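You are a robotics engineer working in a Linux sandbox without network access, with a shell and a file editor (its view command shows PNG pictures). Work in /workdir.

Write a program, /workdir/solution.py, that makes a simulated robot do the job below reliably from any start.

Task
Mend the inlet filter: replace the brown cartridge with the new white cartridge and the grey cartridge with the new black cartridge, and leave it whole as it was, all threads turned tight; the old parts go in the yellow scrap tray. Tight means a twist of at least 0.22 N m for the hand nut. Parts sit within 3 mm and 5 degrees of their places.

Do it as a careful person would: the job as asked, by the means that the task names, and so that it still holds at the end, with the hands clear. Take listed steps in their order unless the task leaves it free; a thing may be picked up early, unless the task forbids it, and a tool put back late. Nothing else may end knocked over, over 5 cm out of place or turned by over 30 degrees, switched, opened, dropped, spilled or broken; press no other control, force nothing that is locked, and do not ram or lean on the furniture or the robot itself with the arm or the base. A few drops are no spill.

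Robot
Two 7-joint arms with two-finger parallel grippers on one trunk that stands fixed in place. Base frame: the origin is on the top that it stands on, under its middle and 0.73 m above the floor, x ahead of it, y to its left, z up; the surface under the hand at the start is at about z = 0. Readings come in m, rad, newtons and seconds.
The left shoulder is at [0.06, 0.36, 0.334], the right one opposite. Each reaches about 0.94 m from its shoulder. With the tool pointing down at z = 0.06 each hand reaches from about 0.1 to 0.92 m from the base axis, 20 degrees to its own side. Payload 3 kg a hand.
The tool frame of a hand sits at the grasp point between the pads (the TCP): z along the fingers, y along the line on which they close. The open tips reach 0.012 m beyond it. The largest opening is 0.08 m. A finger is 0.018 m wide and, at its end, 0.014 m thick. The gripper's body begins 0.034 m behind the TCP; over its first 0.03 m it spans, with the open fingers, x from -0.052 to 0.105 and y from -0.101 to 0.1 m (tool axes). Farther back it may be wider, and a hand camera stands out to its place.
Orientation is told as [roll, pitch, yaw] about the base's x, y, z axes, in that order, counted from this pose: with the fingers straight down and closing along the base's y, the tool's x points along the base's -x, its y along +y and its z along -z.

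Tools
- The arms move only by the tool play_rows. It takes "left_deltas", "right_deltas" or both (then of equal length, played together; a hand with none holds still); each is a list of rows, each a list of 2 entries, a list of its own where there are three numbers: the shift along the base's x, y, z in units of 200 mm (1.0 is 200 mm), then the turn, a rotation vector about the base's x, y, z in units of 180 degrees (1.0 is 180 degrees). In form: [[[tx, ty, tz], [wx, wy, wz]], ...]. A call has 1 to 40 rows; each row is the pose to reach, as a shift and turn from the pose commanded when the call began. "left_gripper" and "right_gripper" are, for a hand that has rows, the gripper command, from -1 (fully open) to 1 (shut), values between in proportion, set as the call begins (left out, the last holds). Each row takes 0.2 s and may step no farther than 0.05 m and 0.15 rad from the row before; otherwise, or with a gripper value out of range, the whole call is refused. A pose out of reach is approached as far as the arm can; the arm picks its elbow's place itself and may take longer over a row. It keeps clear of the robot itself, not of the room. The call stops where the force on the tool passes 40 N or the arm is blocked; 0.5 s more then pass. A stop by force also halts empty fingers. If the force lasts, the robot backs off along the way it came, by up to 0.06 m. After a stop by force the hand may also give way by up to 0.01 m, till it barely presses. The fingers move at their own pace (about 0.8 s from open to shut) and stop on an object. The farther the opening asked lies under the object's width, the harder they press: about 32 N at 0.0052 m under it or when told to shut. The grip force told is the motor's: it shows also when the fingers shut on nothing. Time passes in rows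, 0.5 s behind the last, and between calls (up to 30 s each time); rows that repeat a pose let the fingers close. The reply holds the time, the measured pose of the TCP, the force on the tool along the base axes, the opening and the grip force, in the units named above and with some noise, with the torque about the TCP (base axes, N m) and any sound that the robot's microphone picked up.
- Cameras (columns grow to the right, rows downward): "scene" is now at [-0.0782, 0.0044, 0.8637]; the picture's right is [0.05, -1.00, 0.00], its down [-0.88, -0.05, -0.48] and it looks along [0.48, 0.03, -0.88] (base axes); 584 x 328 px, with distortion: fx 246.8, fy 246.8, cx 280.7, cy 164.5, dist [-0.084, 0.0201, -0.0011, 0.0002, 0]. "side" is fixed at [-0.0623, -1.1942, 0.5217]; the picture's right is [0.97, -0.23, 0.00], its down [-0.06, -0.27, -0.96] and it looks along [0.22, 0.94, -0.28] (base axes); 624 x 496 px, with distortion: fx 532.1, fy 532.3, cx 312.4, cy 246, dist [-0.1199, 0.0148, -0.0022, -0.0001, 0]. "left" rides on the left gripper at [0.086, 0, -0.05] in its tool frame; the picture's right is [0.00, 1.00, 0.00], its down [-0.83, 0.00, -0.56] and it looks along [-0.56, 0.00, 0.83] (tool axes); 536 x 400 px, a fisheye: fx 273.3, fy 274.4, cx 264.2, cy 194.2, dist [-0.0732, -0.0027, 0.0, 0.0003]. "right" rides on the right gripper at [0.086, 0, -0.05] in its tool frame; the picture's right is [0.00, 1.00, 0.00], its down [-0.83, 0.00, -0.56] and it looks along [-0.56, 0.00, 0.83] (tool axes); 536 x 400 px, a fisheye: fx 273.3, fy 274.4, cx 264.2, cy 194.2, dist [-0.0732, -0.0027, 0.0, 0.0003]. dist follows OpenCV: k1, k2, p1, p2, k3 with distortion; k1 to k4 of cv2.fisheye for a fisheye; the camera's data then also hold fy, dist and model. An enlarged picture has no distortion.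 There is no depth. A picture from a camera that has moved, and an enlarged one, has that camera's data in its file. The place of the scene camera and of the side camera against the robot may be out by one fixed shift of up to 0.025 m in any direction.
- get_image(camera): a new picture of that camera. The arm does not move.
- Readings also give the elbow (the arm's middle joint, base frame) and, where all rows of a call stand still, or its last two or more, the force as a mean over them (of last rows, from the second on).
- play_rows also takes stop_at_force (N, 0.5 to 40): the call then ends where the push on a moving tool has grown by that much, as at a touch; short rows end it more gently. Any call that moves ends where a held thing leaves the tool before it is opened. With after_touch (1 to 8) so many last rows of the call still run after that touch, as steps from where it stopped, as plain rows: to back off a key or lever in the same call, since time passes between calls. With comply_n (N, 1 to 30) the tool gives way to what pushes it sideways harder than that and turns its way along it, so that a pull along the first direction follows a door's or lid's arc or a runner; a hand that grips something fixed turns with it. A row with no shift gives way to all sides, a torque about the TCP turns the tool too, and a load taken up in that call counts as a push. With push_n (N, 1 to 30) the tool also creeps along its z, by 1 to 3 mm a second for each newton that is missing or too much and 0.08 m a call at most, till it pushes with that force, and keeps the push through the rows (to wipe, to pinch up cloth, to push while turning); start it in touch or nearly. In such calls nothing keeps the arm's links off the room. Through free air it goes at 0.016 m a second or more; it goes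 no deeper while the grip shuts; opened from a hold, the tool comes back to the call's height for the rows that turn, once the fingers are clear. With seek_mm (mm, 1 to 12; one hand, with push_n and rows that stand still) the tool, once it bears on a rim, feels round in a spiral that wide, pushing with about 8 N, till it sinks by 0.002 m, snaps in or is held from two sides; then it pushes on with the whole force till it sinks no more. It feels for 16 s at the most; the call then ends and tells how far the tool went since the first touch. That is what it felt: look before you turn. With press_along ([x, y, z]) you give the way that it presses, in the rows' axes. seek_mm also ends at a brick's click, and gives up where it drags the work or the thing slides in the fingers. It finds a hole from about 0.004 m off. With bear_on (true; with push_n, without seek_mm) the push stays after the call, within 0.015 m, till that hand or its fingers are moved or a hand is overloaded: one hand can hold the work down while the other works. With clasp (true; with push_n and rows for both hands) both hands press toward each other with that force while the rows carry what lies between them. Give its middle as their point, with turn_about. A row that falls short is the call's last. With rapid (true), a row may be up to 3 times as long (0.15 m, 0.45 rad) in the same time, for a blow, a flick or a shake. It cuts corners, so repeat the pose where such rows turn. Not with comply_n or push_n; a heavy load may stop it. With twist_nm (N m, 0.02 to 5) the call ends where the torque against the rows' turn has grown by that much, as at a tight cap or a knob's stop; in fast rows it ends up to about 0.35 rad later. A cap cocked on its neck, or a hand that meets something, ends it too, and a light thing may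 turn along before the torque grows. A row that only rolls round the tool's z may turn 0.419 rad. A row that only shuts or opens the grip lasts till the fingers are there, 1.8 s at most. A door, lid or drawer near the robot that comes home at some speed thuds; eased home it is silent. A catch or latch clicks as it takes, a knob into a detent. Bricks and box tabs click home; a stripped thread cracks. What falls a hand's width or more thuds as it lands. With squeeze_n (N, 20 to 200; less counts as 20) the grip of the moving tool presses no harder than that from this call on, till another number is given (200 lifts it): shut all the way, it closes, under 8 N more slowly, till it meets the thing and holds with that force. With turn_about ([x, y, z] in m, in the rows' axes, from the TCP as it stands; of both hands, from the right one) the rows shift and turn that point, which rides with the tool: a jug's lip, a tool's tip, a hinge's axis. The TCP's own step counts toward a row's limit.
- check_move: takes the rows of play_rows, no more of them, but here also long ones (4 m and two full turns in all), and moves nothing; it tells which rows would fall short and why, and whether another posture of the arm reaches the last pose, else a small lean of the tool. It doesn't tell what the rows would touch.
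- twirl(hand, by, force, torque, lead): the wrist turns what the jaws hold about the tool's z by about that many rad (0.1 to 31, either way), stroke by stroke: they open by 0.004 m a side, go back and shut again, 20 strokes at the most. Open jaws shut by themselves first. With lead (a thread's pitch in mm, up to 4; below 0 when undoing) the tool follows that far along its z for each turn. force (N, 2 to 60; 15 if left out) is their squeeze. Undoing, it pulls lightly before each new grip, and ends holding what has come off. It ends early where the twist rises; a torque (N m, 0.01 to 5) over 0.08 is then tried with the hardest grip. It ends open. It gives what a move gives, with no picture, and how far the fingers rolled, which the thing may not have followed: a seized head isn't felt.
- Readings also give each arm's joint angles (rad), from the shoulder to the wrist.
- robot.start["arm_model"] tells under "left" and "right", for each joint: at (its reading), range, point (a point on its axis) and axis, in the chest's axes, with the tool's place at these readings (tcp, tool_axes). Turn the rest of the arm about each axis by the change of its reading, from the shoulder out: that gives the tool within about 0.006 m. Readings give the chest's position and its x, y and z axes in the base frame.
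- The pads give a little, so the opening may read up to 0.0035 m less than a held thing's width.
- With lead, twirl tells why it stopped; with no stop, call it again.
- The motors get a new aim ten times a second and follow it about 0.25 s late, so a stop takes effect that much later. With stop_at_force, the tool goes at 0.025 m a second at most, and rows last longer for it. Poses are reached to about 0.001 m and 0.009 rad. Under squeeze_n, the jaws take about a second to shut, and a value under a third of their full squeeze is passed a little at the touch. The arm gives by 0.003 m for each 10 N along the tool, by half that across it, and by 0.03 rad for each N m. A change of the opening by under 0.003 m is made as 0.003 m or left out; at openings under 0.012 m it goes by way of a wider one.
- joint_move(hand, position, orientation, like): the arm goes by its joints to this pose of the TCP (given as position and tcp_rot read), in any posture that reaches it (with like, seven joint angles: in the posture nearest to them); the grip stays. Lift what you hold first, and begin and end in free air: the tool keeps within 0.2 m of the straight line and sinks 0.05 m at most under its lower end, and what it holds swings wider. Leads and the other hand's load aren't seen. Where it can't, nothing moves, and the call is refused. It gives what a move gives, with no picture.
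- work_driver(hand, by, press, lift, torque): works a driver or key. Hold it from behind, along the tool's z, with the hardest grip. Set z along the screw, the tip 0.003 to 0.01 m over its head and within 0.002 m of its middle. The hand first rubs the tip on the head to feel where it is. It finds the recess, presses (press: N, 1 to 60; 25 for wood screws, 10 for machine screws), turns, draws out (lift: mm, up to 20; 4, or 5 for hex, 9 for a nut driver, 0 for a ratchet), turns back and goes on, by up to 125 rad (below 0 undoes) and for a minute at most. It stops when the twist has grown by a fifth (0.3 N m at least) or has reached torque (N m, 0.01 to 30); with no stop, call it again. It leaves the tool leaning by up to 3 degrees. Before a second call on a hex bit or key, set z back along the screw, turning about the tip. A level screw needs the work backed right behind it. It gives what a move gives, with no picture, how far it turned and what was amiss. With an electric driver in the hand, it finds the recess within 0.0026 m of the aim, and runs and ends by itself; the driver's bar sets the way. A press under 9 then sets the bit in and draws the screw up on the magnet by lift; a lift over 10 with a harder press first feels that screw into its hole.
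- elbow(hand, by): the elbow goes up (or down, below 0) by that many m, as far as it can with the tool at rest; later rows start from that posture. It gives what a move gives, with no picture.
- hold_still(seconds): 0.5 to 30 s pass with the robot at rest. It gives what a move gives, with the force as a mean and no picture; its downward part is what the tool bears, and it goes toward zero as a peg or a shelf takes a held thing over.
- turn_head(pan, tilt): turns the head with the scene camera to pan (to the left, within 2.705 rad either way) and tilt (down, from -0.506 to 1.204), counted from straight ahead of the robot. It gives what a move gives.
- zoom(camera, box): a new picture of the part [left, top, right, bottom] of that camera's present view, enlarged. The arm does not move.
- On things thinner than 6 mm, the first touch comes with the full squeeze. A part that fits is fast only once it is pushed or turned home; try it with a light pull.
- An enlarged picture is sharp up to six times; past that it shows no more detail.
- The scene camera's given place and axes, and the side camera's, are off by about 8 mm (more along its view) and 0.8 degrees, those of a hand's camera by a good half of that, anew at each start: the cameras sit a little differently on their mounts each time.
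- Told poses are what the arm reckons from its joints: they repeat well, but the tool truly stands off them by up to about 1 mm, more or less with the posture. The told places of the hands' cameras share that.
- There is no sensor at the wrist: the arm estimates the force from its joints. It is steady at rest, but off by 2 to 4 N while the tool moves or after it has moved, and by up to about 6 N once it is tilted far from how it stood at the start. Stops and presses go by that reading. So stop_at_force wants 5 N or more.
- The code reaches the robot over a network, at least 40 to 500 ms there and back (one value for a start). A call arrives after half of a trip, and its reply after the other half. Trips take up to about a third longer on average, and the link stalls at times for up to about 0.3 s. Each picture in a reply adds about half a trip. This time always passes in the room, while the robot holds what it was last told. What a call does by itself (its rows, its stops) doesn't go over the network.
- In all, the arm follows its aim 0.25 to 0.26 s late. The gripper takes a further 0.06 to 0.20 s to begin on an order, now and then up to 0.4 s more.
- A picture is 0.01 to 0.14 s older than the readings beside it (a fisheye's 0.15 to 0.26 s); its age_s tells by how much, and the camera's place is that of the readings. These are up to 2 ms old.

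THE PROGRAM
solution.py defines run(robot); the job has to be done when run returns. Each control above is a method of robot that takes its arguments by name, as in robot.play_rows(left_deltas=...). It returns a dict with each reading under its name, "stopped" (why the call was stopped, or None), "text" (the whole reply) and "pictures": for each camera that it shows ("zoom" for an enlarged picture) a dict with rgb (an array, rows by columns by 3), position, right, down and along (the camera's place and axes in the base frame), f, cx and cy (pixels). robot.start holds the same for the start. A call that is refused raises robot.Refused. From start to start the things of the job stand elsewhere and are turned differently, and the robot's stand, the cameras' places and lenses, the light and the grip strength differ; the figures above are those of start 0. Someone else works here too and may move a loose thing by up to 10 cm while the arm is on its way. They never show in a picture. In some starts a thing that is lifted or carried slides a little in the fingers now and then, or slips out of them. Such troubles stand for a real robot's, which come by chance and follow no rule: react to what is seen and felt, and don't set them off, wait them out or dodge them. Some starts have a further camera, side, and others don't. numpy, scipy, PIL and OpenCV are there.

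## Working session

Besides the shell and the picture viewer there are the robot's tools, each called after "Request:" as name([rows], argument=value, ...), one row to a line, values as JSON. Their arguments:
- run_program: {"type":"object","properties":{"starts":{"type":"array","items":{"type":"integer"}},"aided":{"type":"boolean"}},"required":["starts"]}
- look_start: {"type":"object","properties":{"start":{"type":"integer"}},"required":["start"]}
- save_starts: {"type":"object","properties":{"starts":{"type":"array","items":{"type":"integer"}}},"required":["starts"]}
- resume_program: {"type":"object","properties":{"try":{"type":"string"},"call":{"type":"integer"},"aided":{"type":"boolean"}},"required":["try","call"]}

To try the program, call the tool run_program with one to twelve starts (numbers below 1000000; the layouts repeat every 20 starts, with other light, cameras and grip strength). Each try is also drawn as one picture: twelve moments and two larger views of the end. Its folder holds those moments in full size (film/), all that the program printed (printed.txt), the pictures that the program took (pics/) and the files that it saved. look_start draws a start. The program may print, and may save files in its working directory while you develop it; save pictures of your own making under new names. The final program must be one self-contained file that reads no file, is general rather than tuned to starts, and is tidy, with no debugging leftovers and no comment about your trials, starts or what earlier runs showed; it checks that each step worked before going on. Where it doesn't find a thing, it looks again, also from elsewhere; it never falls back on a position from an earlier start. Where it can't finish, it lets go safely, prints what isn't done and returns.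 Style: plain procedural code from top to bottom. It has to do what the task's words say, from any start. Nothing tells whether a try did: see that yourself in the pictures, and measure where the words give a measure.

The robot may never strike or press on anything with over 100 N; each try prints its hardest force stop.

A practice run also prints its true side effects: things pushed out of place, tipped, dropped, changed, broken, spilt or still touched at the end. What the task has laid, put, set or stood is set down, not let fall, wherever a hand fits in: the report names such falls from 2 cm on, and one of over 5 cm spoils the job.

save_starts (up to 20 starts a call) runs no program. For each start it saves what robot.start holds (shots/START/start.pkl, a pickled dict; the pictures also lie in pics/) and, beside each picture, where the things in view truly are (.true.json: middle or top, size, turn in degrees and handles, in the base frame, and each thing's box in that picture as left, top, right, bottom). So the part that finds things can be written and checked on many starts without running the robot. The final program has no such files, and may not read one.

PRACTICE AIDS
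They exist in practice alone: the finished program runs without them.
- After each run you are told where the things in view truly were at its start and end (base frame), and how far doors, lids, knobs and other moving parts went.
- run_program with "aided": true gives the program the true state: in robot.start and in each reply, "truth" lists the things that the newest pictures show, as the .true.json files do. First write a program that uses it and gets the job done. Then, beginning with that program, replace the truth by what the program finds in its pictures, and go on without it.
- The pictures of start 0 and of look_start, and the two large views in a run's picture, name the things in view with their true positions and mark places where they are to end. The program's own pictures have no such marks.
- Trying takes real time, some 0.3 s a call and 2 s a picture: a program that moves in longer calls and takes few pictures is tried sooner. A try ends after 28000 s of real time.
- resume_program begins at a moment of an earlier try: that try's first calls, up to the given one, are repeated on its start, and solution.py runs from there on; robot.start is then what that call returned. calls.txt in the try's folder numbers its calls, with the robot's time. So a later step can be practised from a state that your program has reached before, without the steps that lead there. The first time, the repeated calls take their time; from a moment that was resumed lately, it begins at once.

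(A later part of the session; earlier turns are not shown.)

Request:
run_program(starts=[43,44,45,46,47,48,49,50,51,52,53,54], aided=false)

```text
start 43: the program ran to its end; ended at 1169 s after 353 calls; force stops 0; side effects: none; picture: runs/034_start43/film.png
truly, at the start (base frame, m): white cartridge middle [0.347, 0.226, 0.023], turned 160.0 degrees; black cartridge middle [0.386, 0.034, 0.023], turned 67.0 degrees; strainer disc middle [0.272, -0.025, 0.097], turned -90.0 degrees; orange cartridge middle [0.272, -0.025, 0.113], turned -90.0 degrees; clear sleeve middle [0.272, -0.025, 0.085], turned -90.0 degrees; filter lid middle [0.272, -0.025, 0.133], turned -90.0 degrees; hand nut middle [0.272, -0.025, 0.153], turned -90.0 degrees; brown cartridge middle [0.272, -0.025, 0.057], turned -90.0 degrees; grey cartridge middle [0.272, -0.025, 0.079], turned -90.0 degrees; scrap tray top [0.342, -0.245, 0.016], turned -90.0 degrees; filter leaflet middle [0.544, -0.06, 0.133], turned -90.0 degrees; pink handkerchief middle [0.853, 0.102, 0.071], its own corners [[0.737, 0.031, 0.071], [0.918, -0.014, 0.071], [0.964, 0.169, 0.071], [0.782, 0.213, 0.071]], 100% lying open; blue handkerchief middle [0.801, 0.353, 0.071], its own corners [[0.741, 0.231, 0.071], [0.918, 0.29, 0.071], [0.86, 0.469, 0.071], [0.683, 0.41, 0.071]], 100% lying open; yellow scrap tray middle [0.342, -0.245, 0.023], turned -90.0 degrees
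truly, at the end (base frame, m): white cartridge middle [0.272, -0.025, 0.057], turned 153.0 degrees; black cartridge middle [0.272, -0.025, 0.079], turned -74.0 degrees; strainer disc middle [0.272, -0.025, 0.096], turned -39.0 degrees; orange cartridge middle [0.272, -0.025, 0.113], turned -87.0 degrees; clear sleeve middle [0.272, -0.025, 0.085], turned -129.0 degrees; filter lid middle [0.272, -0.024, 0.133], turned -88.0 degrees; hand nut middle [0.272, -0.025, 0.153], turned -33.0 degrees; brown cartridge middle [0.341, -0.282, 0.027], turned -152.0 degrees; grey cartridge middle [0.343, -0.212, 0.027], turned 20.0 degrees; scrap tray top [0.342, -0.245, 0.016], turned -90.0 degrees; filter head middle [0.272, -0.025, 0.084], turned -90.0 degrees; filter leaflet middle [0.544, -0.06, 0.133], turned -90.0 degrees; grey work board middle [0.272, -0.025, 0.011], turned -90.0 degrees
The filter is mended.

start 44: the program ran to its end; ended at 1300 s after 389 calls; force stops 0; side effects: none; picture: runs/034_start44/film.png
truly, at the start (base frame, m): white cartridge middle [0.393, 0.237, 0.023], turned 48.0 degrees; black cartridge middle [0.296, 0.245, 0.023], turned -26.0 degrees; strainer disc middle [0.322, 0.025, 0.097], turned -90.0 degrees; orange cartridge middle [0.322, 0.025, 0.113], turned -90.0 degrees; clear sleeve middle [0.322, 0.025, 0.085], turned -90.0 degrees; filter lid middle [0.322, 0.025, 0.133], turned -90.0 degrees; hand nut middle [0.322, 0.025, 0.153], turned -90.0 degrees; brown cartridge middle [0.322, 0.025, 0.057], turned -90.0 degrees; grey cartridge middle [0.322, 0.025, 0.079], turned -90.0 degrees; scrap tray top [0.392, -0.195, 0.016], turned -90.0 degrees; filter leaflet middle [0.589, 0.053, 0.133],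 turned -90.0 degrees; blue handkerchief middle [0.851, 0.403, 0.071], its own corners [[0.791, 0.281, 0.071], [0.968, 0.34, 0.071], [0.91, 0.519, 0.071], [0.733, 0.46, 0.071]], 100% lying open; yellow scrap tray middle [0.392, -0.195, 0.023], turned -90.0 degrees; small yellow t-shirt middle [0.407, 0.529, 0.028], its own corners (two of the hem, then the upper outer ends) [[0.344, 0.547, 0.002], [0.373, 0.46, 0.002], [0.403, 0.433, 0.001], [0.363, 0.611, 0.001]], the middle of its top edge [0.507, 0.508, 0.002], 20% lying open; pink handkerchief middle [0.903, 0.152, 0.071], its own corners [[0.787, 0.081, 0.071], [0.968, 0.036, 0.071], [1.014, 0.219, 0.071], [0.832, 0.263, 0.071]], 100% lying open
truly, at the end (base frame, m): white cartridge middle [0.322, 0.025, 0.057], turned 68.0 degrees; black cartridge middle [0.321, 0.025, 0.079], turned -66.0 degrees; strainer disc middle [0.321, 0.025, 0.096], turned -148.0 degrees; orange cartridge middle [0.321, 0.025, 0.113], turned -83.0 degrees; clear sleeve middle [0.322, 0.026, 0.085], turned -108.0 degrees; filter lid middle [0.321, 0.025, 0.133], turned -87.0 degrees; hand nut middle [0.322, 0.025, 0.153], turned -109.0 degrees; brown cartridge middle [0.388, -0.232, 0.027], turned -150.0 degrees; grey cartridge middle [0.391, -0.16, 0.027], turned 7.0 degrees; scrap tray top [0.392, -0.195, 0.016], turned -90.0 degrees; filter head middle [0.322, 0.025, 0.084], turned -89.0 degrees; filter leaflet middle [0.589, 0.053, 0.133], turned -90.0 degrees; grey work board middle [0.322, 0.025, 0.011], turned -90.0 degrees; yellow scrap tray middle [0.392, -0.195, 0.023], turned -90.0 degrees
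The hand nut: it left the fingers. Trying again.
The orange cartridge: it left the fingers. Trying again.
The grey cartridge: it left the fingers. Trying again.
The filter is mended.

start 45: the program ran to its end; ended at 1251 s after 343 calls; force stops 0; side effects: none; picture: runs/034_start45/film.png
truly, at the start (base frame, m): white cartridge middle [0.383, 0.255, 0.023], turned 147.0 degrees; black cartridge middle [0.275, 0.081, 0.023], turned -130.0 degrees; strainer disc middle [0.272, -0.025, 0.097], turned -90.0 degrees; orange cartridge middle [0.272, -0.025, 0.113], turned -90.0 degrees; clear sleeve middle [0.272, -0.025, 0.085], turned -90.0 degrees; filter lid middle [0.272, -0.025, 0.133], turned -90.0 degrees; hand nut middle [0.272, -0.025, 0.153], turned -90.0 degrees; brown cartridge middle [0.272, -0.025, 0.057], turned -90.0 degrees; grey cartridge middle [0.272, -0.025, 0.079], turned -90.0 degrees; scrap tray top [0.342, -0.245, 0.016], turned -90.0 degrees; filter leaflet middle [0.538, -0.072, 0.133], turned -87.0 degrees; small yellow t-shirt middle [0.357, 0.479, 0.028], its own corners (two of the hem, then the upper outer ends) [[0.294, 0.497, 0.002], [0.323, 0.41, 0.002], [0.353, 0.383, 0.001], [0.313, 0.561, 0.001]], the middle of its top edge [0.457, 0.458, 0.002], 20% lying open; filter head middle [0.272, -0.025, 0.084], turned -90.0 degrees; blue handkerchief middle [0.801, 0.353, 0.071], its own corners [[0.741, 0.231, 0.071], [0.918, 0.29, 0.071], [0.86, 0.469, 0.071], [0.683, 0.41, 0.071]], 100% lying open
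truly, at the end (base frame, m): white cartridge middle [0.272, -0.025, 0.057], turned 147.0 degrees; black cartridge middle [0.272, -0.024, 0.079], turned -180.0 degrees; strainer disc middle [0.271, -0.025, 0.096], turned -175.0 degrees; orange cartridge middle [0.271, -0.025, 0.113], turned -90.0 degrees; clear sleeve middle [0.272, -0.025, 0.085], turned -129.0 degrees; filter lid middle [0.272, -0.025, 0.133], turned -89.0 degrees; hand nut middle [0.272, -0.025, 0.153], turned -85.0 degrees; brown cartridge middle [0.34, -0.285, 0.027], turned -153.0 degrees; grey cartridge middle [0.349, -0.208, 0.027], turned 18.0 degrees; scrap tray top [0.342, -0.245, 0.016], turned -90.0 degrees; filter head middle [0.272, -0.025, 0.084], turned -89.0 degrees; filter leaflet middle [0.538, -0.072, 0.133], turned -87.0 degrees; grey work board middle [0.272, -0.025, 0.011], turned -90.0 degrees
The filter is mended.

start 46: the program ran to its end; ended at 1123 s after 343 calls; force stops 0; side effects: none; picture: runs/034_start46/film.png
truly, at the start (base frame, m): white cartridge middle [0.406, 0.07, 0.023], turned 160.0 degrees; black cartridge middle [0.341, 0.295, 0.023], turned -135.0 degrees; strainer disc middle [0.322, 0.025, 0.097], turned -90.0 degrees; orange cartridge middle [0.322, 0.025, 0.113], turned -90.0 degrees; clear sleeve middle [0.322, 0.025, 0.085], turned -90.0 degrees; filter lid middle [0.322, 0.025, 0.133], turned -90.0 degrees; hand nut middle [0.322, 0.025, 0.153], turned -90.0 degrees; brown cartridge middle [0.322, 0.025, 0.057], turned -90.0 degrees; grey cartridge middle [0.322, 0.025, 0.079], turned -90.0 degrees; scrap tray top [0.392, -0.195, 0.016], turned -90.0 degrees; yellow scrap tray middle [0.392, -0.195,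 0.023], turned -90.0 degrees; filter leaflet middle [0.597, 0.023, 0.133], turned -90.0 degrees; filter head middle [0.322, 0.025, 0.084], turned -90.0 degrees
truly, at the end (base frame, m): white cartridge middle [0.322, 0.025, 0.057], turned -140.0 degrees; black cartridge middle [0.322, 0.025, 0.079], turned -175.0 degrees; strainer disc middle [0.322, 0.024, 0.096], turned -119.0 degrees; orange cartridge middle [0.322, 0.025, 0.113], turned -89.0 degrees; clear sleeve middle [0.322, 0.025, 0.085], turned -55.0 degrees; filter lid middle [0.321, 0.024, 0.133], turned -89.0 degrees; hand nut middle [0.322, 0.025, 0.153], turned -49.0 degrees; brown cartridge middle [0.389, -0.233, 0.027], turned -150.0 degrees; grey cartridge middle [0.39, -0.159, 0.027], turned 21.0 degrees; scrap tray top [0.392, -0.195, 0.016], turned -90.0 degrees; filter head middle [0.322, 0.025, 0.084], turned -89.0 degrees; grey work board middle [0.322, 0.025, 0.011], turned -90.0 degrees; filter leaflet middle [0.597, 0.023, 0.133], turned -90.0 degrees; yellow scrap tray middle [0.392, -0.195, 0.023], turned -90.0 degrees
The filter is mended.

start 47: the program ran to its end; ended at 1307 s after 417 calls; force stops 0; side effects: none; picture: runs/034_start47/film.png
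truly, at the start (base frame, m): white cartridge middle [0.398, 0.086, 0.023], turned -106.0 degrees; black cartridge middle [0.238, 0.131, 0.023], turned 142.0 degrees; strainer disc middle [0.272, 0.025, 0.097], turned -90.0 degrees; orange cartridge middle [0.272, 0.025, 0.113], turned -90.0 degrees; clear sleeve middle [0.272, 0.025, 0.085], turned -90.0 degrees; filter lid middle [0.272, 0.025, 0.133], turned -90.0 degrees; hand nut middle [0.272, 0.025, 0.153], turned -90.0 degrees; brown cartridge middle [0.272, 0.025, 0.057], turned -90.0 degrees; grey cartridge middle [0.272, 0.025, 0.079], turned -90.0 degrees; scrap tray top [0.342, -0.195, 0.016], turned -90.0 degrees; filter leaflet middle [0.541, -0.009, 0.133], turned -90.0 degrees; yellow scrap tray middle [0.342, -0.195, 0.023], turned -90.0 degrees; filter head middle [0.272, 0.025, 0.084], turned -90.0 degrees
truly, at the end (base frame, m): white cartridge middle [0.272, 0.025, 0.057], turned 135.0 degrees; black cartridge middle [0.272, 0.025, 0.079], turned 85.0 degrees; strainer disc middle [0.272, 0.025, 0.096], turned -88.0 degrees; orange cartridge middle [0.271, 0.026, 0.113], turned -147.0 degrees; clear sleeve middle [0.272, 0.025, 0.085], turned -103.0 degrees; filter lid middle [0.272, 0.025, 0.133], turned -86.0 degrees; hand nut middle [0.272, 0.025, 0.153], turned -24.0 degrees; brown cartridge middle [0.345, -0.16, 0.027], turned 16.0 degrees; grey cartridge middle [0.345, -0.23, 0.027], turned -37.0 degrees; scrap tray top [0.342, -0.195, 0.016], turned -90.0 degrees; filter head middle [0.272, 0.025, 0.084], turned -90.0 degrees; filter leaflet middle [0.541, -0.009, 0.133], turned -90.0 degrees; grey work board middle [0.272, 0.025, 0.011], turned -90.0 degrees; yellow scrap tray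 middle [0.342, -0.195, 0.023], turned -90.0 degrees
The grey cartridge: it left the fingers. Trying again.
The black cartridge: it left the fingers. Trying again.
The filter is mended.

start 48: the program ran to its end; ended at 1133 s after 320 calls; force stops 0; side effects: none; picture: runs/034_start48/film.png
truly, at the start (base frame, m): white cartridge middle [0.312, 0.132, 0.023], turned -53.0 degrees; black cartridge middle [0.438, 0.325, 0.023], turned -162.0 degrees; strainer disc middle [0.322, 0.025, 0.097], turned -90.0 degrees; orange cartridge middle [0.322, 0.025, 0.113], turned -90.0 degrees; clear sleeve middle [0.322, 0.025, 0.085], turned -90.0 degrees; filter lid middle [0.322, 0.025, 0.133], turned -90.0 degrees; hand nut middle [0.322, 0.025, 0.153], turned -90.0 degrees; brown cartridge middle [0.322, 0.025, 0.057], turned -90.0 degrees; grey cartridge middle [0.322, 0.025, 0.079], turned -90.0 degrees; scrap tray top [0.392, -0.195, 0.016], turned -90.0 degrees; filter leaflet middle [0.582, 0.054, 0.133], turned -90.0 degrees; yellow scrap tray middle [0.392, -0.195, 0.023], turned -90.0 degrees; blue handkerchief middle [0.851, 0.403, 0.071], its own corners [[0.791, 0.281, 0.071], [0.968, 0.34, 0.071], [0.91, 0.519, 0.071], [0.733, 0.46, 0.071]], 100% lying open; pink handkerchief middle [0.903, 0.152, 0.071], its own corners [[0.787, 0.081, 0.071], [0.968, 0.036, 0.071], [1.014, 0.219, 0.071], [0.832, 0.263, 0.071]], 100% lying open
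truly, at the end (base frame, m): white cartridge middle [0.322, 0.025, 0.057], turned 177.0 degrees; black cartridge middle [0.321, 0.024, 0.079], turned 27.0 degrees; strainer disc middle [0.322, 0.025, 0.096], turned -80.0 degrees; orange cartridge middle [0.322, 0.025, 0.113], turned -109.0 degrees; clear sleeve middle [0.321, 0.025, 0.085], turned -138.0 degrees; filter lid middle [0.322, 0.026, 0.133], turned -88.0 degrees; hand nut middle [0.322, 0.025, 0.153], turned -78.0 degrees; brown cartridge middle [0.391, -0.168, 0.027], turned -76.0 degrees; grey cartridge middle [0.388, -0.231, 0.027], turned -153.0 degrees; scrap tray top [0.392, -0.195, 0.016], turned -90.0 degrees; filter head middle [0.322, 0.025, 0.084], turned -90.0 degrees; filter leaflet middle [0.582, 0.054, 0.133], turned -90.0 degrees; grey work board middle [0.322, 0.025, 0.011], turned -90.0 degrees; yellow scrap tray middle [0.392, -0.195, 0.023], turned -90.0 degrees
The filter is mended.

start 49: the program ran to its end; ended at 1316 s after 411 calls; force stops 0; side effects: none; picture: runs/034_start49/film.png
truly, at the start (base frame, m): white cartridge middle [0.347, 0.289, 0.023], turned 57.0 degrees; black cartridge middle [0.368, -0.004, 0.023], turned -91.0 degrees; strainer disc middle [0.272, -0.025, 0.097], turned -90.0 degrees; orange cartridge middle [0.272, -0.025, 0.113], turned -90.0 degrees; clear sleeve middle [0.272, -0.025, 0.085], turned -90.0 degrees; filter lid middle [0.272, -0.025, 0.133], turned -90.0 degrees; hand nut middle [0.272, -0.025, 0.153], turned -90.0 degrees; brown cartridge middle [0.272, -0.025, 0.057], turned -90.0 degrees; grey cartridge middle [0.272, -0.025, 0.079], turned -90.0 degrees; scrap tray top [0.342, -0.245, 0.016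], turned -90.0 degrees; filter leaflet middle [0.542, -0.025, 0.133], turned -90.0 degrees; blue handkerchief middle [0.801, 0.353, 0.071], its own corners [[0.741, 0.231, 0.071], [0.918, 0.29, 0.071], [0.86, 0.469, 0.071], [0.683, 0.41, 0.071]], 100% lying open; yellow scrap tray middle [0.342, -0.245, 0.023], turned -90.0 degrees; pink handkerchief middle [0.853, 0.102, 0.071], its own corners [[0.737, 0.031, 0.071], [0.918, -0.014, 0.071], [0.964, 0.169, 0.071], [0.782, 0.213, 0.071]], 100% lying open
truly, at the end (base frame, m): white cartridge middle [0.273, -0.025, 0.057], turned -33.0 degrees; black cartridge middle [0.272, -0.024, 0.079], turned -60.0 degrees; strainer disc middle [0.272, -0.024, 0.096], turned -88.0 degrees; orange cartridge middle [0.272, -0.024, 0.113], turned -89.0 degrees; clear sleeve middle [0.272, -0.025, 0.085], turned -106.0 degrees; filter lid middle [0.273, -0.025, 0.133], turned -86.0 degrees; hand nut middle [0.272, -0.025, 0.153], turned -107.0 degrees; brown cartridge middle [0.338, -0.284, 0.027], turned -150.0 degrees; grey cartridge middle [0.342, -0.215, 0.027], turned 16.0 degrees; scrap tray top [0.342, -0.245, 0.016], turned -90.0 degrees; filter leaflet middle [0.542, -0.025, 0.133], turned -90.0 degrees; filter head middle [0.272, -0.025, 0.084], turned -89.0 degrees; grey work board middle [0.272, -0.025, 0.011], turned -90.0 degrees
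The orange cartridge: it left the fingers. Trying again.
The orange cartridge: it left the fingers. Trying again.
The filter is mended.

start 50: the program ran to its end; ended at 1185 s after 369 calls; force stops 0; side effects: none; picture: runs/034_start50/film.png
truly, at the start (base frame, m): white cartridge middle [0.295, 0.221, 0.023], turned -46.0 degrees; black cartridge middle [0.377, 0.051, 0.023], turned -160.0 degrees; strainer disc middle [0.272, -0.025, 0.097], turned -90.0 degrees; orange cartridge middle [0.272, -0.025, 0.113], turned -90.0 degrees; clear sleeve middle [0.272, -0.025, 0.085], turned -90.0 degrees; filter lid middle [0.272, -0.025, 0.133], turned -90.0 degrees; hand nut middle [0.272, -0.025, 0.153], turned -90.0 degrees; brown cartridge middle [0.272, -0.025, 0.057], turned -90.0 degrees; grey cartridge middle [0.272, -0.025, 0.079], turned -90.0 degrees; scrap tray top [0.342, -0.245, 0.016], turned -90.0 degrees; filter leaflet middle [0.54, -0.042, 0.133], turned -87.0 degrees; blue handkerchief middle [0.801, 0.353, 0.071], its own corners [[0.741, 0.231, 0.071], [0.918, 0.29, 0.071], [0.86, 0.469, 0.071], [0.683, 0.41, 0.071]], 100% lying open; yellow scrap tray middle [0.342, -0.245, 0.023], turned -90.0 degrees; pink handkerchief middle [0.853, 0.102, 0.071], its own corners [[0.737, 0.031, 0.071], [0.918, -0.014, 0.071], [0.964, 0.169, 0.071], [0.782, 0.213, 0.071]], 100% lying open
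truly, at the end (base frame, m): white cartridge middle [0.272, -0.025, 0.057], turned -126.0 degrees; black cartridge middle [0.272, -0.025, 0.079], turned -85.0 degrees; strainer disc middle [0.272, -0.025, 0.096], turned -79.0 degrees; orange cartridge middle [0.272, -0.025, 0.113], turned -86.0 degrees; clear sleeve middle [0.272, -0.025, 0.085], turned -117.0 degrees; filter lid middle [0.272, -0.025, 0.133], turned -130.0 degrees; hand nut middle [0.272, -0.025, 0.153], turned -112.0 degrees; brown cartridge middle [0.34, -0.286, 0.027], turned -149.0 degrees; grey cartridge middle [0.343, -0.217, 0.027], turned -74.0 degrees; scrap tray top [0.342, -0.245, 0.016], turned -90.0 degrees; filter head middle [0.272, -0.025, 0.084], turned -89.0 degrees; filter leaflet middle [0.54, -0.042, 0.133], turned -87.0 degrees; grey work board middle [0.272, -0.025, 0.011], turned -90.0 degrees
The filter lid: it left the fingers. Trying again.
The filter is mended.

start 51: the program ran to its end; ended at 1077 s after 322 calls; force stops 0; side effects: none; picture: runs/034_start51/film.png
truly, at the start (base frame, m): white cartridge middle [0.398, 0.153, 0.023], turned -64.0 degrees; black cartridge middle [0.323, 0.137, 0.023], turned 18.0 degrees; strainer disc middle [0.322, -0.025, 0.097], turned -90.0 degrees; orange cartridge middle [0.322, -0.025, 0.113], turned -90.0 degrees; clear sleeve middle [0.322, -0.025, 0.085], turned -90.0 degrees; filter lid middle [0.322, -0.025, 0.133], turned -90.0 degrees; hand nut middle [0.322, -0.025, 0.153], turned -90.0 degrees; brown cartridge middle [0.322, -0.025, 0.057], turned -90.0 degrees; grey cartridge middle [0.322, -0.025, 0.079], turned -90.0 degrees; scrap tray top [0.392, -0.245, 0.016], turned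 -90.0 degrees; filter leaflet middle [0.588, -0.019, 0.133], turned -90.0 degrees; pink handkerchief middle [0.903, 0.102, 0.071], its own corners [[0.787, 0.031, 0.071], [0.968, -0.014, 0.071], [1.014, 0.169, 0.071], [0.832, 0.213, 0.071]], 100% lying open; yellow scrap tray middle [0.392, -0.245, 0.023], turned -90.0 degrees; filter head middle [0.322, -0.025, 0.084], turned -90.0 degrees; blue handkerchief middle [0.851, 0.353, 0.071], its own corners [[0.791, 0.231, 0.071], [0.968, 0.29, 0.071], [0.91, 0.469, 0.071], [0.733, 0.41, 0.071]], 100% lying open
truly, at the end (base frame, m): white cartridge middle [0.322, -0.025, 0.057], turned -45.0 degrees; black cartridge middle [0.323, -0.024, 0.079], turned 8.0 degrees; strainer disc middle [0.323, -0.025, 0.096], turned -89.0 degrees; orange cartridge middle [0.322, -0.024, 0.113], turned -89.0 degrees; clear sleeve middle [0.322, -0.025, 0.085], turned -129.0 degrees; filter lid middle [0.322, -0.025, 0.133], turned -89.0 degrees; hand nut middle [0.322, -0.025, 0.153], turned -105.0 degrees; brown cartridge middle [0.393, -0.28, 0.027], turned 17.0 degrees; grey cartridge middle [0.392, -0.212, 0.027], turned 21.0 degrees; scrap tray top [0.392, -0.245, 0.016], turned -90.0 degrees; filter head middle [0.322, -0.025, 0.084], turned -90.0 degrees; filter leaflet middle [0.588, -0.019, 0.133], turned -90.0 degrees; grey work board middle [0.322, -0.025, 0.011], turned -90.0 degrees
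The filter is mended.

start 52: the program ran to its end; ended at 1048 s after 332 calls; force stops 0; side effects: none; picture: runs/034_start52/film.png
truly, at the start (base frame, m): white cartridge middle [0.435, 0.211, 0.023], turned 38.0 degrees; black cartridge middle [0.302, 0.215, 0.023], turned -23.0 degrees; strainer disc middle [0.322, 0.025, 0.097], turned -90.0 degrees; orange cartridge middle [0.322, 0.025, 0.113], turned -90.0 degrees; clear sleeve middle [0.322, 0.025, 0.085], turned -90.0 degrees; filter lid middle [0.322, 0.025, 0.133], turned -90.0 degrees; hand nut middle [0.322, 0.025, 0.153], turned -90.0 degrees; brown cartridge middle [0.322, 0.025, 0.057], turned -90.0 degrees; grey cartridge middle [0.322, 0.025, 0.079], turned -90.0 degrees; scrap tray top [0.392, -0.195, 0.016], turned -90.0 degrees; filter leaflet middle [0.586, 0.015, 0.133], turned -88.0 degrees; yellow scrap tray middle [0.392, -0.195, 0.023], turned -90.0 degrees; filter head middle [0.322, 0.025, 0.084], turned -90.0 degrees
truly, at the end (base frame, m): white cartridge middle [0.322, 0.024, 0.057], turned 108.0 degrees; black cartridge middle [0.321, 0.024, 0.079], turned -62.0 degrees; strainer disc middle [0.322, 0.024, 0.096], turned -89.0 degrees; orange cartridge middle [0.322, 0.024, 0.113], turned -88.0 degrees; clear sleeve middle [0.322, 0.024, 0.085], turned -129.0 degrees; filter lid middle [0.321, 0.025, 0.133], turned -89.0 degrees; hand nut middle [0.322, 0.025, 0.153], turned -108.0 degrees; brown cartridge middle [0.389, -0.162, 0.027], turned -152.0 degrees; grey cartridge middle [0.385, -0.229, 0.027], turned -177.0 degrees; scrap tray top [0.392, -0.195, 0.016], turned -90.0 degrees; filter head middle [0.322, 0.025, 0.084], turned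 -90.0 degrees; filter leaflet middle [0.586, 0.015, 0.133], turned -88.0 degrees; grey work board middle [0.322, 0.025, 0.011], turned -90.0 degrees; yellow scrap tray middle [0.392, -0.195, 0.023], turned -90.0 degrees
The filter is mended.

start 53: the program ran to its end; ended at 1140 s after 339 calls; force stops 0; side effects: none; picture: runs/034_start53/film.png
truly, at the start (base frame, m): white cartridge middle [0.429, 0.212, 0.023], turned -100.0 degrees; black cartridge middle [0.347, 0.265, 0.023], turned -158.0 degrees; strainer disc middle [0.322, 0.025, 0.097], turned -90.0 degrees; orange cartridge middle [0.322, 0.025, 0.113], turned -90.0 degrees; clear sleeve middle [0.322, 0.025, 0.085], turned -90.0 degrees; filter lid middle [0.322, 0.025, 0.133], turned -90.0 degrees; hand nut middle [0.322, 0.025, 0.153], turned -90.0 degrees; brown cartridge middle [0.322, 0.025, 0.057], turned -90.0 degrees; grey cartridge middle [0.322, 0.025, 0.079], turned -90.0 degrees; scrap tray top [0.392, -0.195, 0.016], turned -90.0 degrees; filter leaflet middle [0.588, 0.017, 0.133], turned -90.0 degrees; yellow scrap tray middle [0.392, -0.195, 0.023], turned -90.0 degrees; filter head middle [0.322, 0.025, 0.084], turned -90.0 degrees; grey work board middle [0.322, 0.025, 0.011], turned -90.0 degrees
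truly, at the end (base frame, m): white cartridge middle [0.322, 0.026, 0.057], turned -170.0 degrees; black cartridge middle [0.322, 0.026, 0.079], turned 62.0 degrees; strainer disc middle [0.322, 0.026, 0.096], turned -89.0 degrees; orange cartridge middle [0.323, 0.025, 0.113], turned -89.0 degrees; clear sleeve middle [0.322, 0.026, 0.085], turned -110.0 degrees; filter lid middle [0.323, 0.025, 0.133], turned -90.0 degrees; hand nut middle [0.322, 0.025, 0.153], turned -107.0 degrees; brown cartridge middle [0.388, -0.232, 0.027], turned -152.0 degrees; grey cartridge middle [0.396, -0.16, 0.027], turned 14.0 degrees; scrap tray top [0.392, -0.195, 0.016], turned -90.0 degrees; filter head middle [0.322, 0.025, 0.084], turned -90.0 degrees; filter leaflet middle [0.588, 0.017, 0.133], turned -90.0 degrees; grey work board middle [0.322, 0.025, 0.011], turned -90.0 degrees; yellow scrap tray middle [0.392, -0.195, 0.023], turned -90.0 degrees
truly, parts that move: teal gift box inner wall turns from 90 (shut) to 0 (open) degrees: -0 at the start, -0 to -0 on the way, -0 at the end
The filter is mended.

start 54: the program ran to its end; ended at 1279 s after 371 calls; force stops 0; side effects: none; picture: runs/034_start54/film.png
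truly, at the start (base frame, m): white cartridge middle [0.451, 0.076, 0.023], turned 129.0 degrees; black cartridge middle [0.436, 0.342, 0.023], turned 101.0 degrees; strainer disc middle [0.322, 0.025, 0.097], turned -90.0 degrees; orange cartridge middle [0.322, 0.025, 0.113], turned -90.0 degrees; clear sleeve middle [0.322, 0.025, 0.085], turned -90.0 degrees; filter lid middle [0.322, 0.025, 0.133], turned -90.0 degrees; hand nut middle [0.322, 0.025, 0.153], turned -90.0 degrees; brown cartridge middle [0.322, 0.025, 0.057], turned -90.0 degrees; grey cartridge middle [0.322, 0.025, 0.079], turned -90.0 degrees; scrap tray top [0.392, -0.195, 0.016], turned -90.0 degrees; yellow scrap tray middle [0.392, -0.195, 0.023], turned -90.0 degrees; filter leaflet middle [0.592, 0.025, 0.133], turned -90.0 degrees; small yellow t-shirt middle [0.407, 0.529, 0.028], its own corners (two of the hem, then the upper outer ends) [[0.344, 0.547, 0.002], [0.373, 0.46, 0.002], [0.403, 0.433, 0.001], [0.363, 0.611, 0.001]], the middle of its top edge [0.507, 0.508, 0.002], 20% lying open; filter head middle [0.322, 0.025, 0.084], turned -90.0 degrees
truly, at the end (base frame, m): white cartridge middle [0.321, 0.025, 0.057], turned 36.0 degrees; black cartridge middle [0.321, 0.025, 0.079], turned 154.0 degrees; strainer disc middle [0.321, 0.025, 0.096], turned -99.0 degrees; orange cartridge middle [0.321, 0.025, 0.113], turned -89.0 degrees; clear sleeve middle [0.321, 0.025, 0.085], turned -98.0 degrees; filter lid middle [0.322, 0.025, 0.133], turned -87.0 degrees; hand nut middle [0.322, 0.025, 0.153], turned -50.0 degrees; brown cartridge middle [0.388, -0.232, 0.027], turned -151.0 degrees; grey cartridge middle [0.393, -0.161, 0.027], turned 17.0 degrees; scrap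 tray top [0.392, -0.195, 0.016], turned -90.0 degrees; filter head middle [0.322, 0.025, 0.084], turned -89.0 degrees; grey work board middle [0.322, 0.025, 0.011], turned -90.0 degrees; filter leaflet middle [0.592, 0.025, 0.133], turned -90.0 degrees; yellow scrap tray middle [0.392, -0.195, 0.023], turned -90.0 degrees
truly, parts that move: teal gift box inner wall turns from 90 (shut) to 0 (open) degrees: -0 at the start, -0 to -0 on the way, -0 at the end
The black cartridge: it left the fingers. Trying again.
The filter is mended.
```

View /workdir/runs/034_start44/film.png

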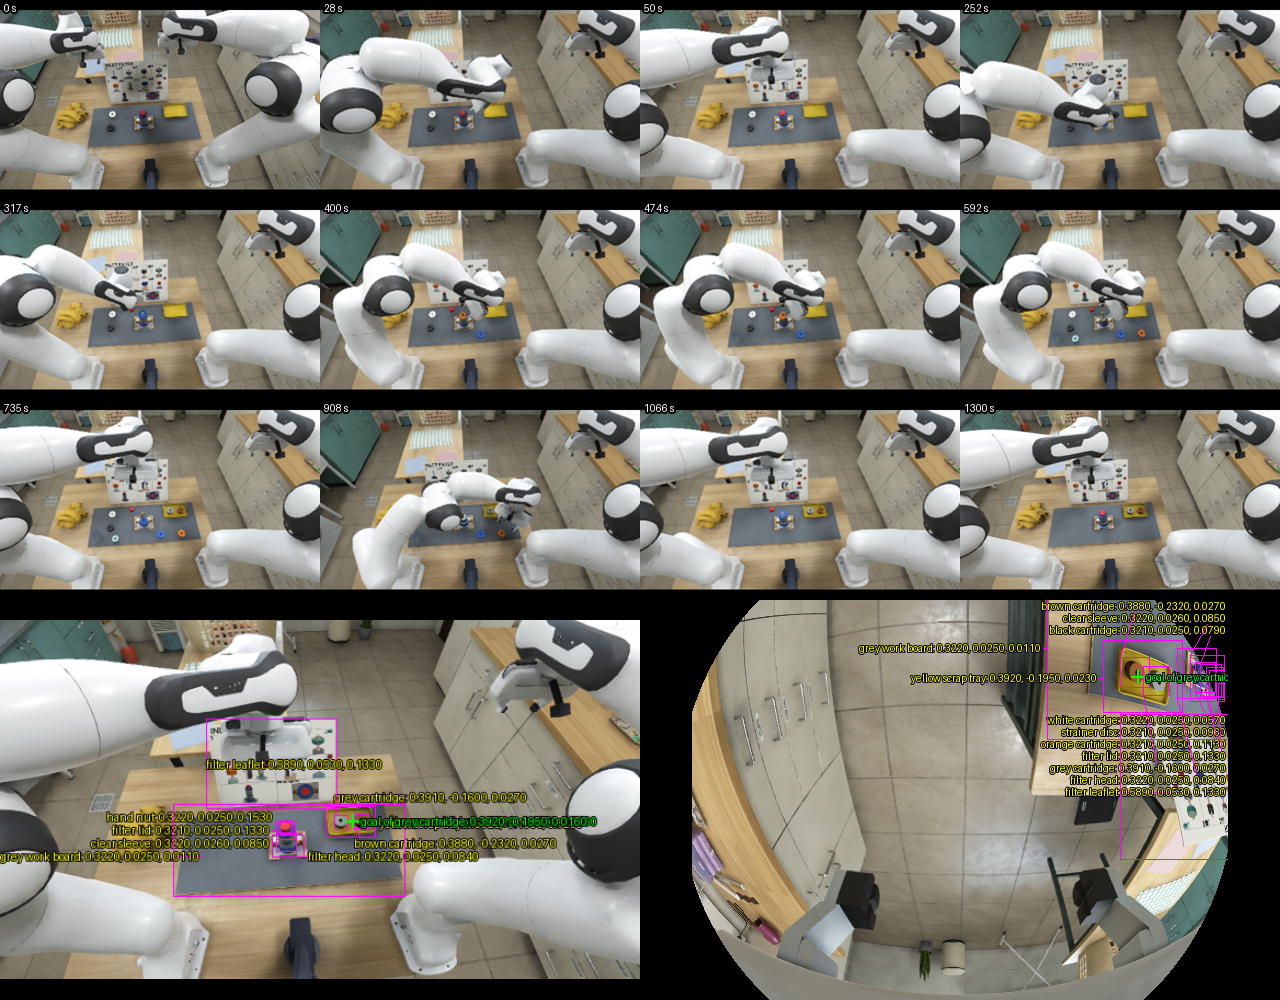

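```bash
cd /workdir; ls runs/034_start44 runs/034_start44/film; tail -12 runs/034_start44/calls.txt | cut -c1-260; for s in $(seq 43 54); do echo "$s: $(grep twirl runs/034_start$s/calls.txt | tail -3 | cut -c1-170 | tr '\n' '|')"; done; cmp solution.py final_v1.py && echo same
```

```text
runs/034_start44:
calls.txt
film
film.png
pics
printed.txt
solution.py

runs/034_start44/film:
00_0s.png
01_28s.png
02_50s.png
03_252s.png
04_317s.png
05_400s.png
06_474s.png
07_592s.png
08_735s.png
09_908s.png
10_1066s.png
11_1300s.png
378 1101.2 s play_rows
379 1168.7 s twirl
380 1234.5 s twirl
381 1271.2 s twirl
382 1284.4 s twirl
383 1286.0 s play_rows
384 1294.8 s play_rows
385 1296.3 s play_rows
386 1296.6 s get_image
387 1298.3 s play_rows
388 1299.5 s play_rows
389 1299.7 s get_image
43: 343 1107.0 s twirl|344 1134.0 s twirl|345 1150.5 s twirl|
44: 380 1234.5 s twirl|381 1271.2 s twirl|382 1284.4 s twirl|
45: 334 1184.8 s twirl|335 1220.8 s twirl|336 1233.9 s twirl|
46: 334 1060.6 s twirl|335 1095.8 s twirl|336 1109.2 s twirl|
47: 408 1243.8 s twirl|409 1279.5 s twirl|410 1292.5 s twirl|
48: 311 1066.9 s twirl|312 1103.5 s twirl|313 1117.2 s twirl|
49: 402 1251.2 s twirl|403 1287.1 s twirl|404 1300.9 s twirl|
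50: 360 1121.8 s twirl|361 1157.5 s twirl|362 1170.9 s twirl|
51: 312 1017.2 s twirl|313 1042.9 s twirl|314 1056.7 s twirl|
52: 323 986.4 s twirl|324 1022.1 s twirl|325 1034.8 s twirl|
53: 330 1076.5 s twirl|331 1111.8 s twirl|332 1125.2 s twirl|
54: 362 1213.9 s twirl|363 1249.4 s twirl|364 1263.0 s twirl|
same
```

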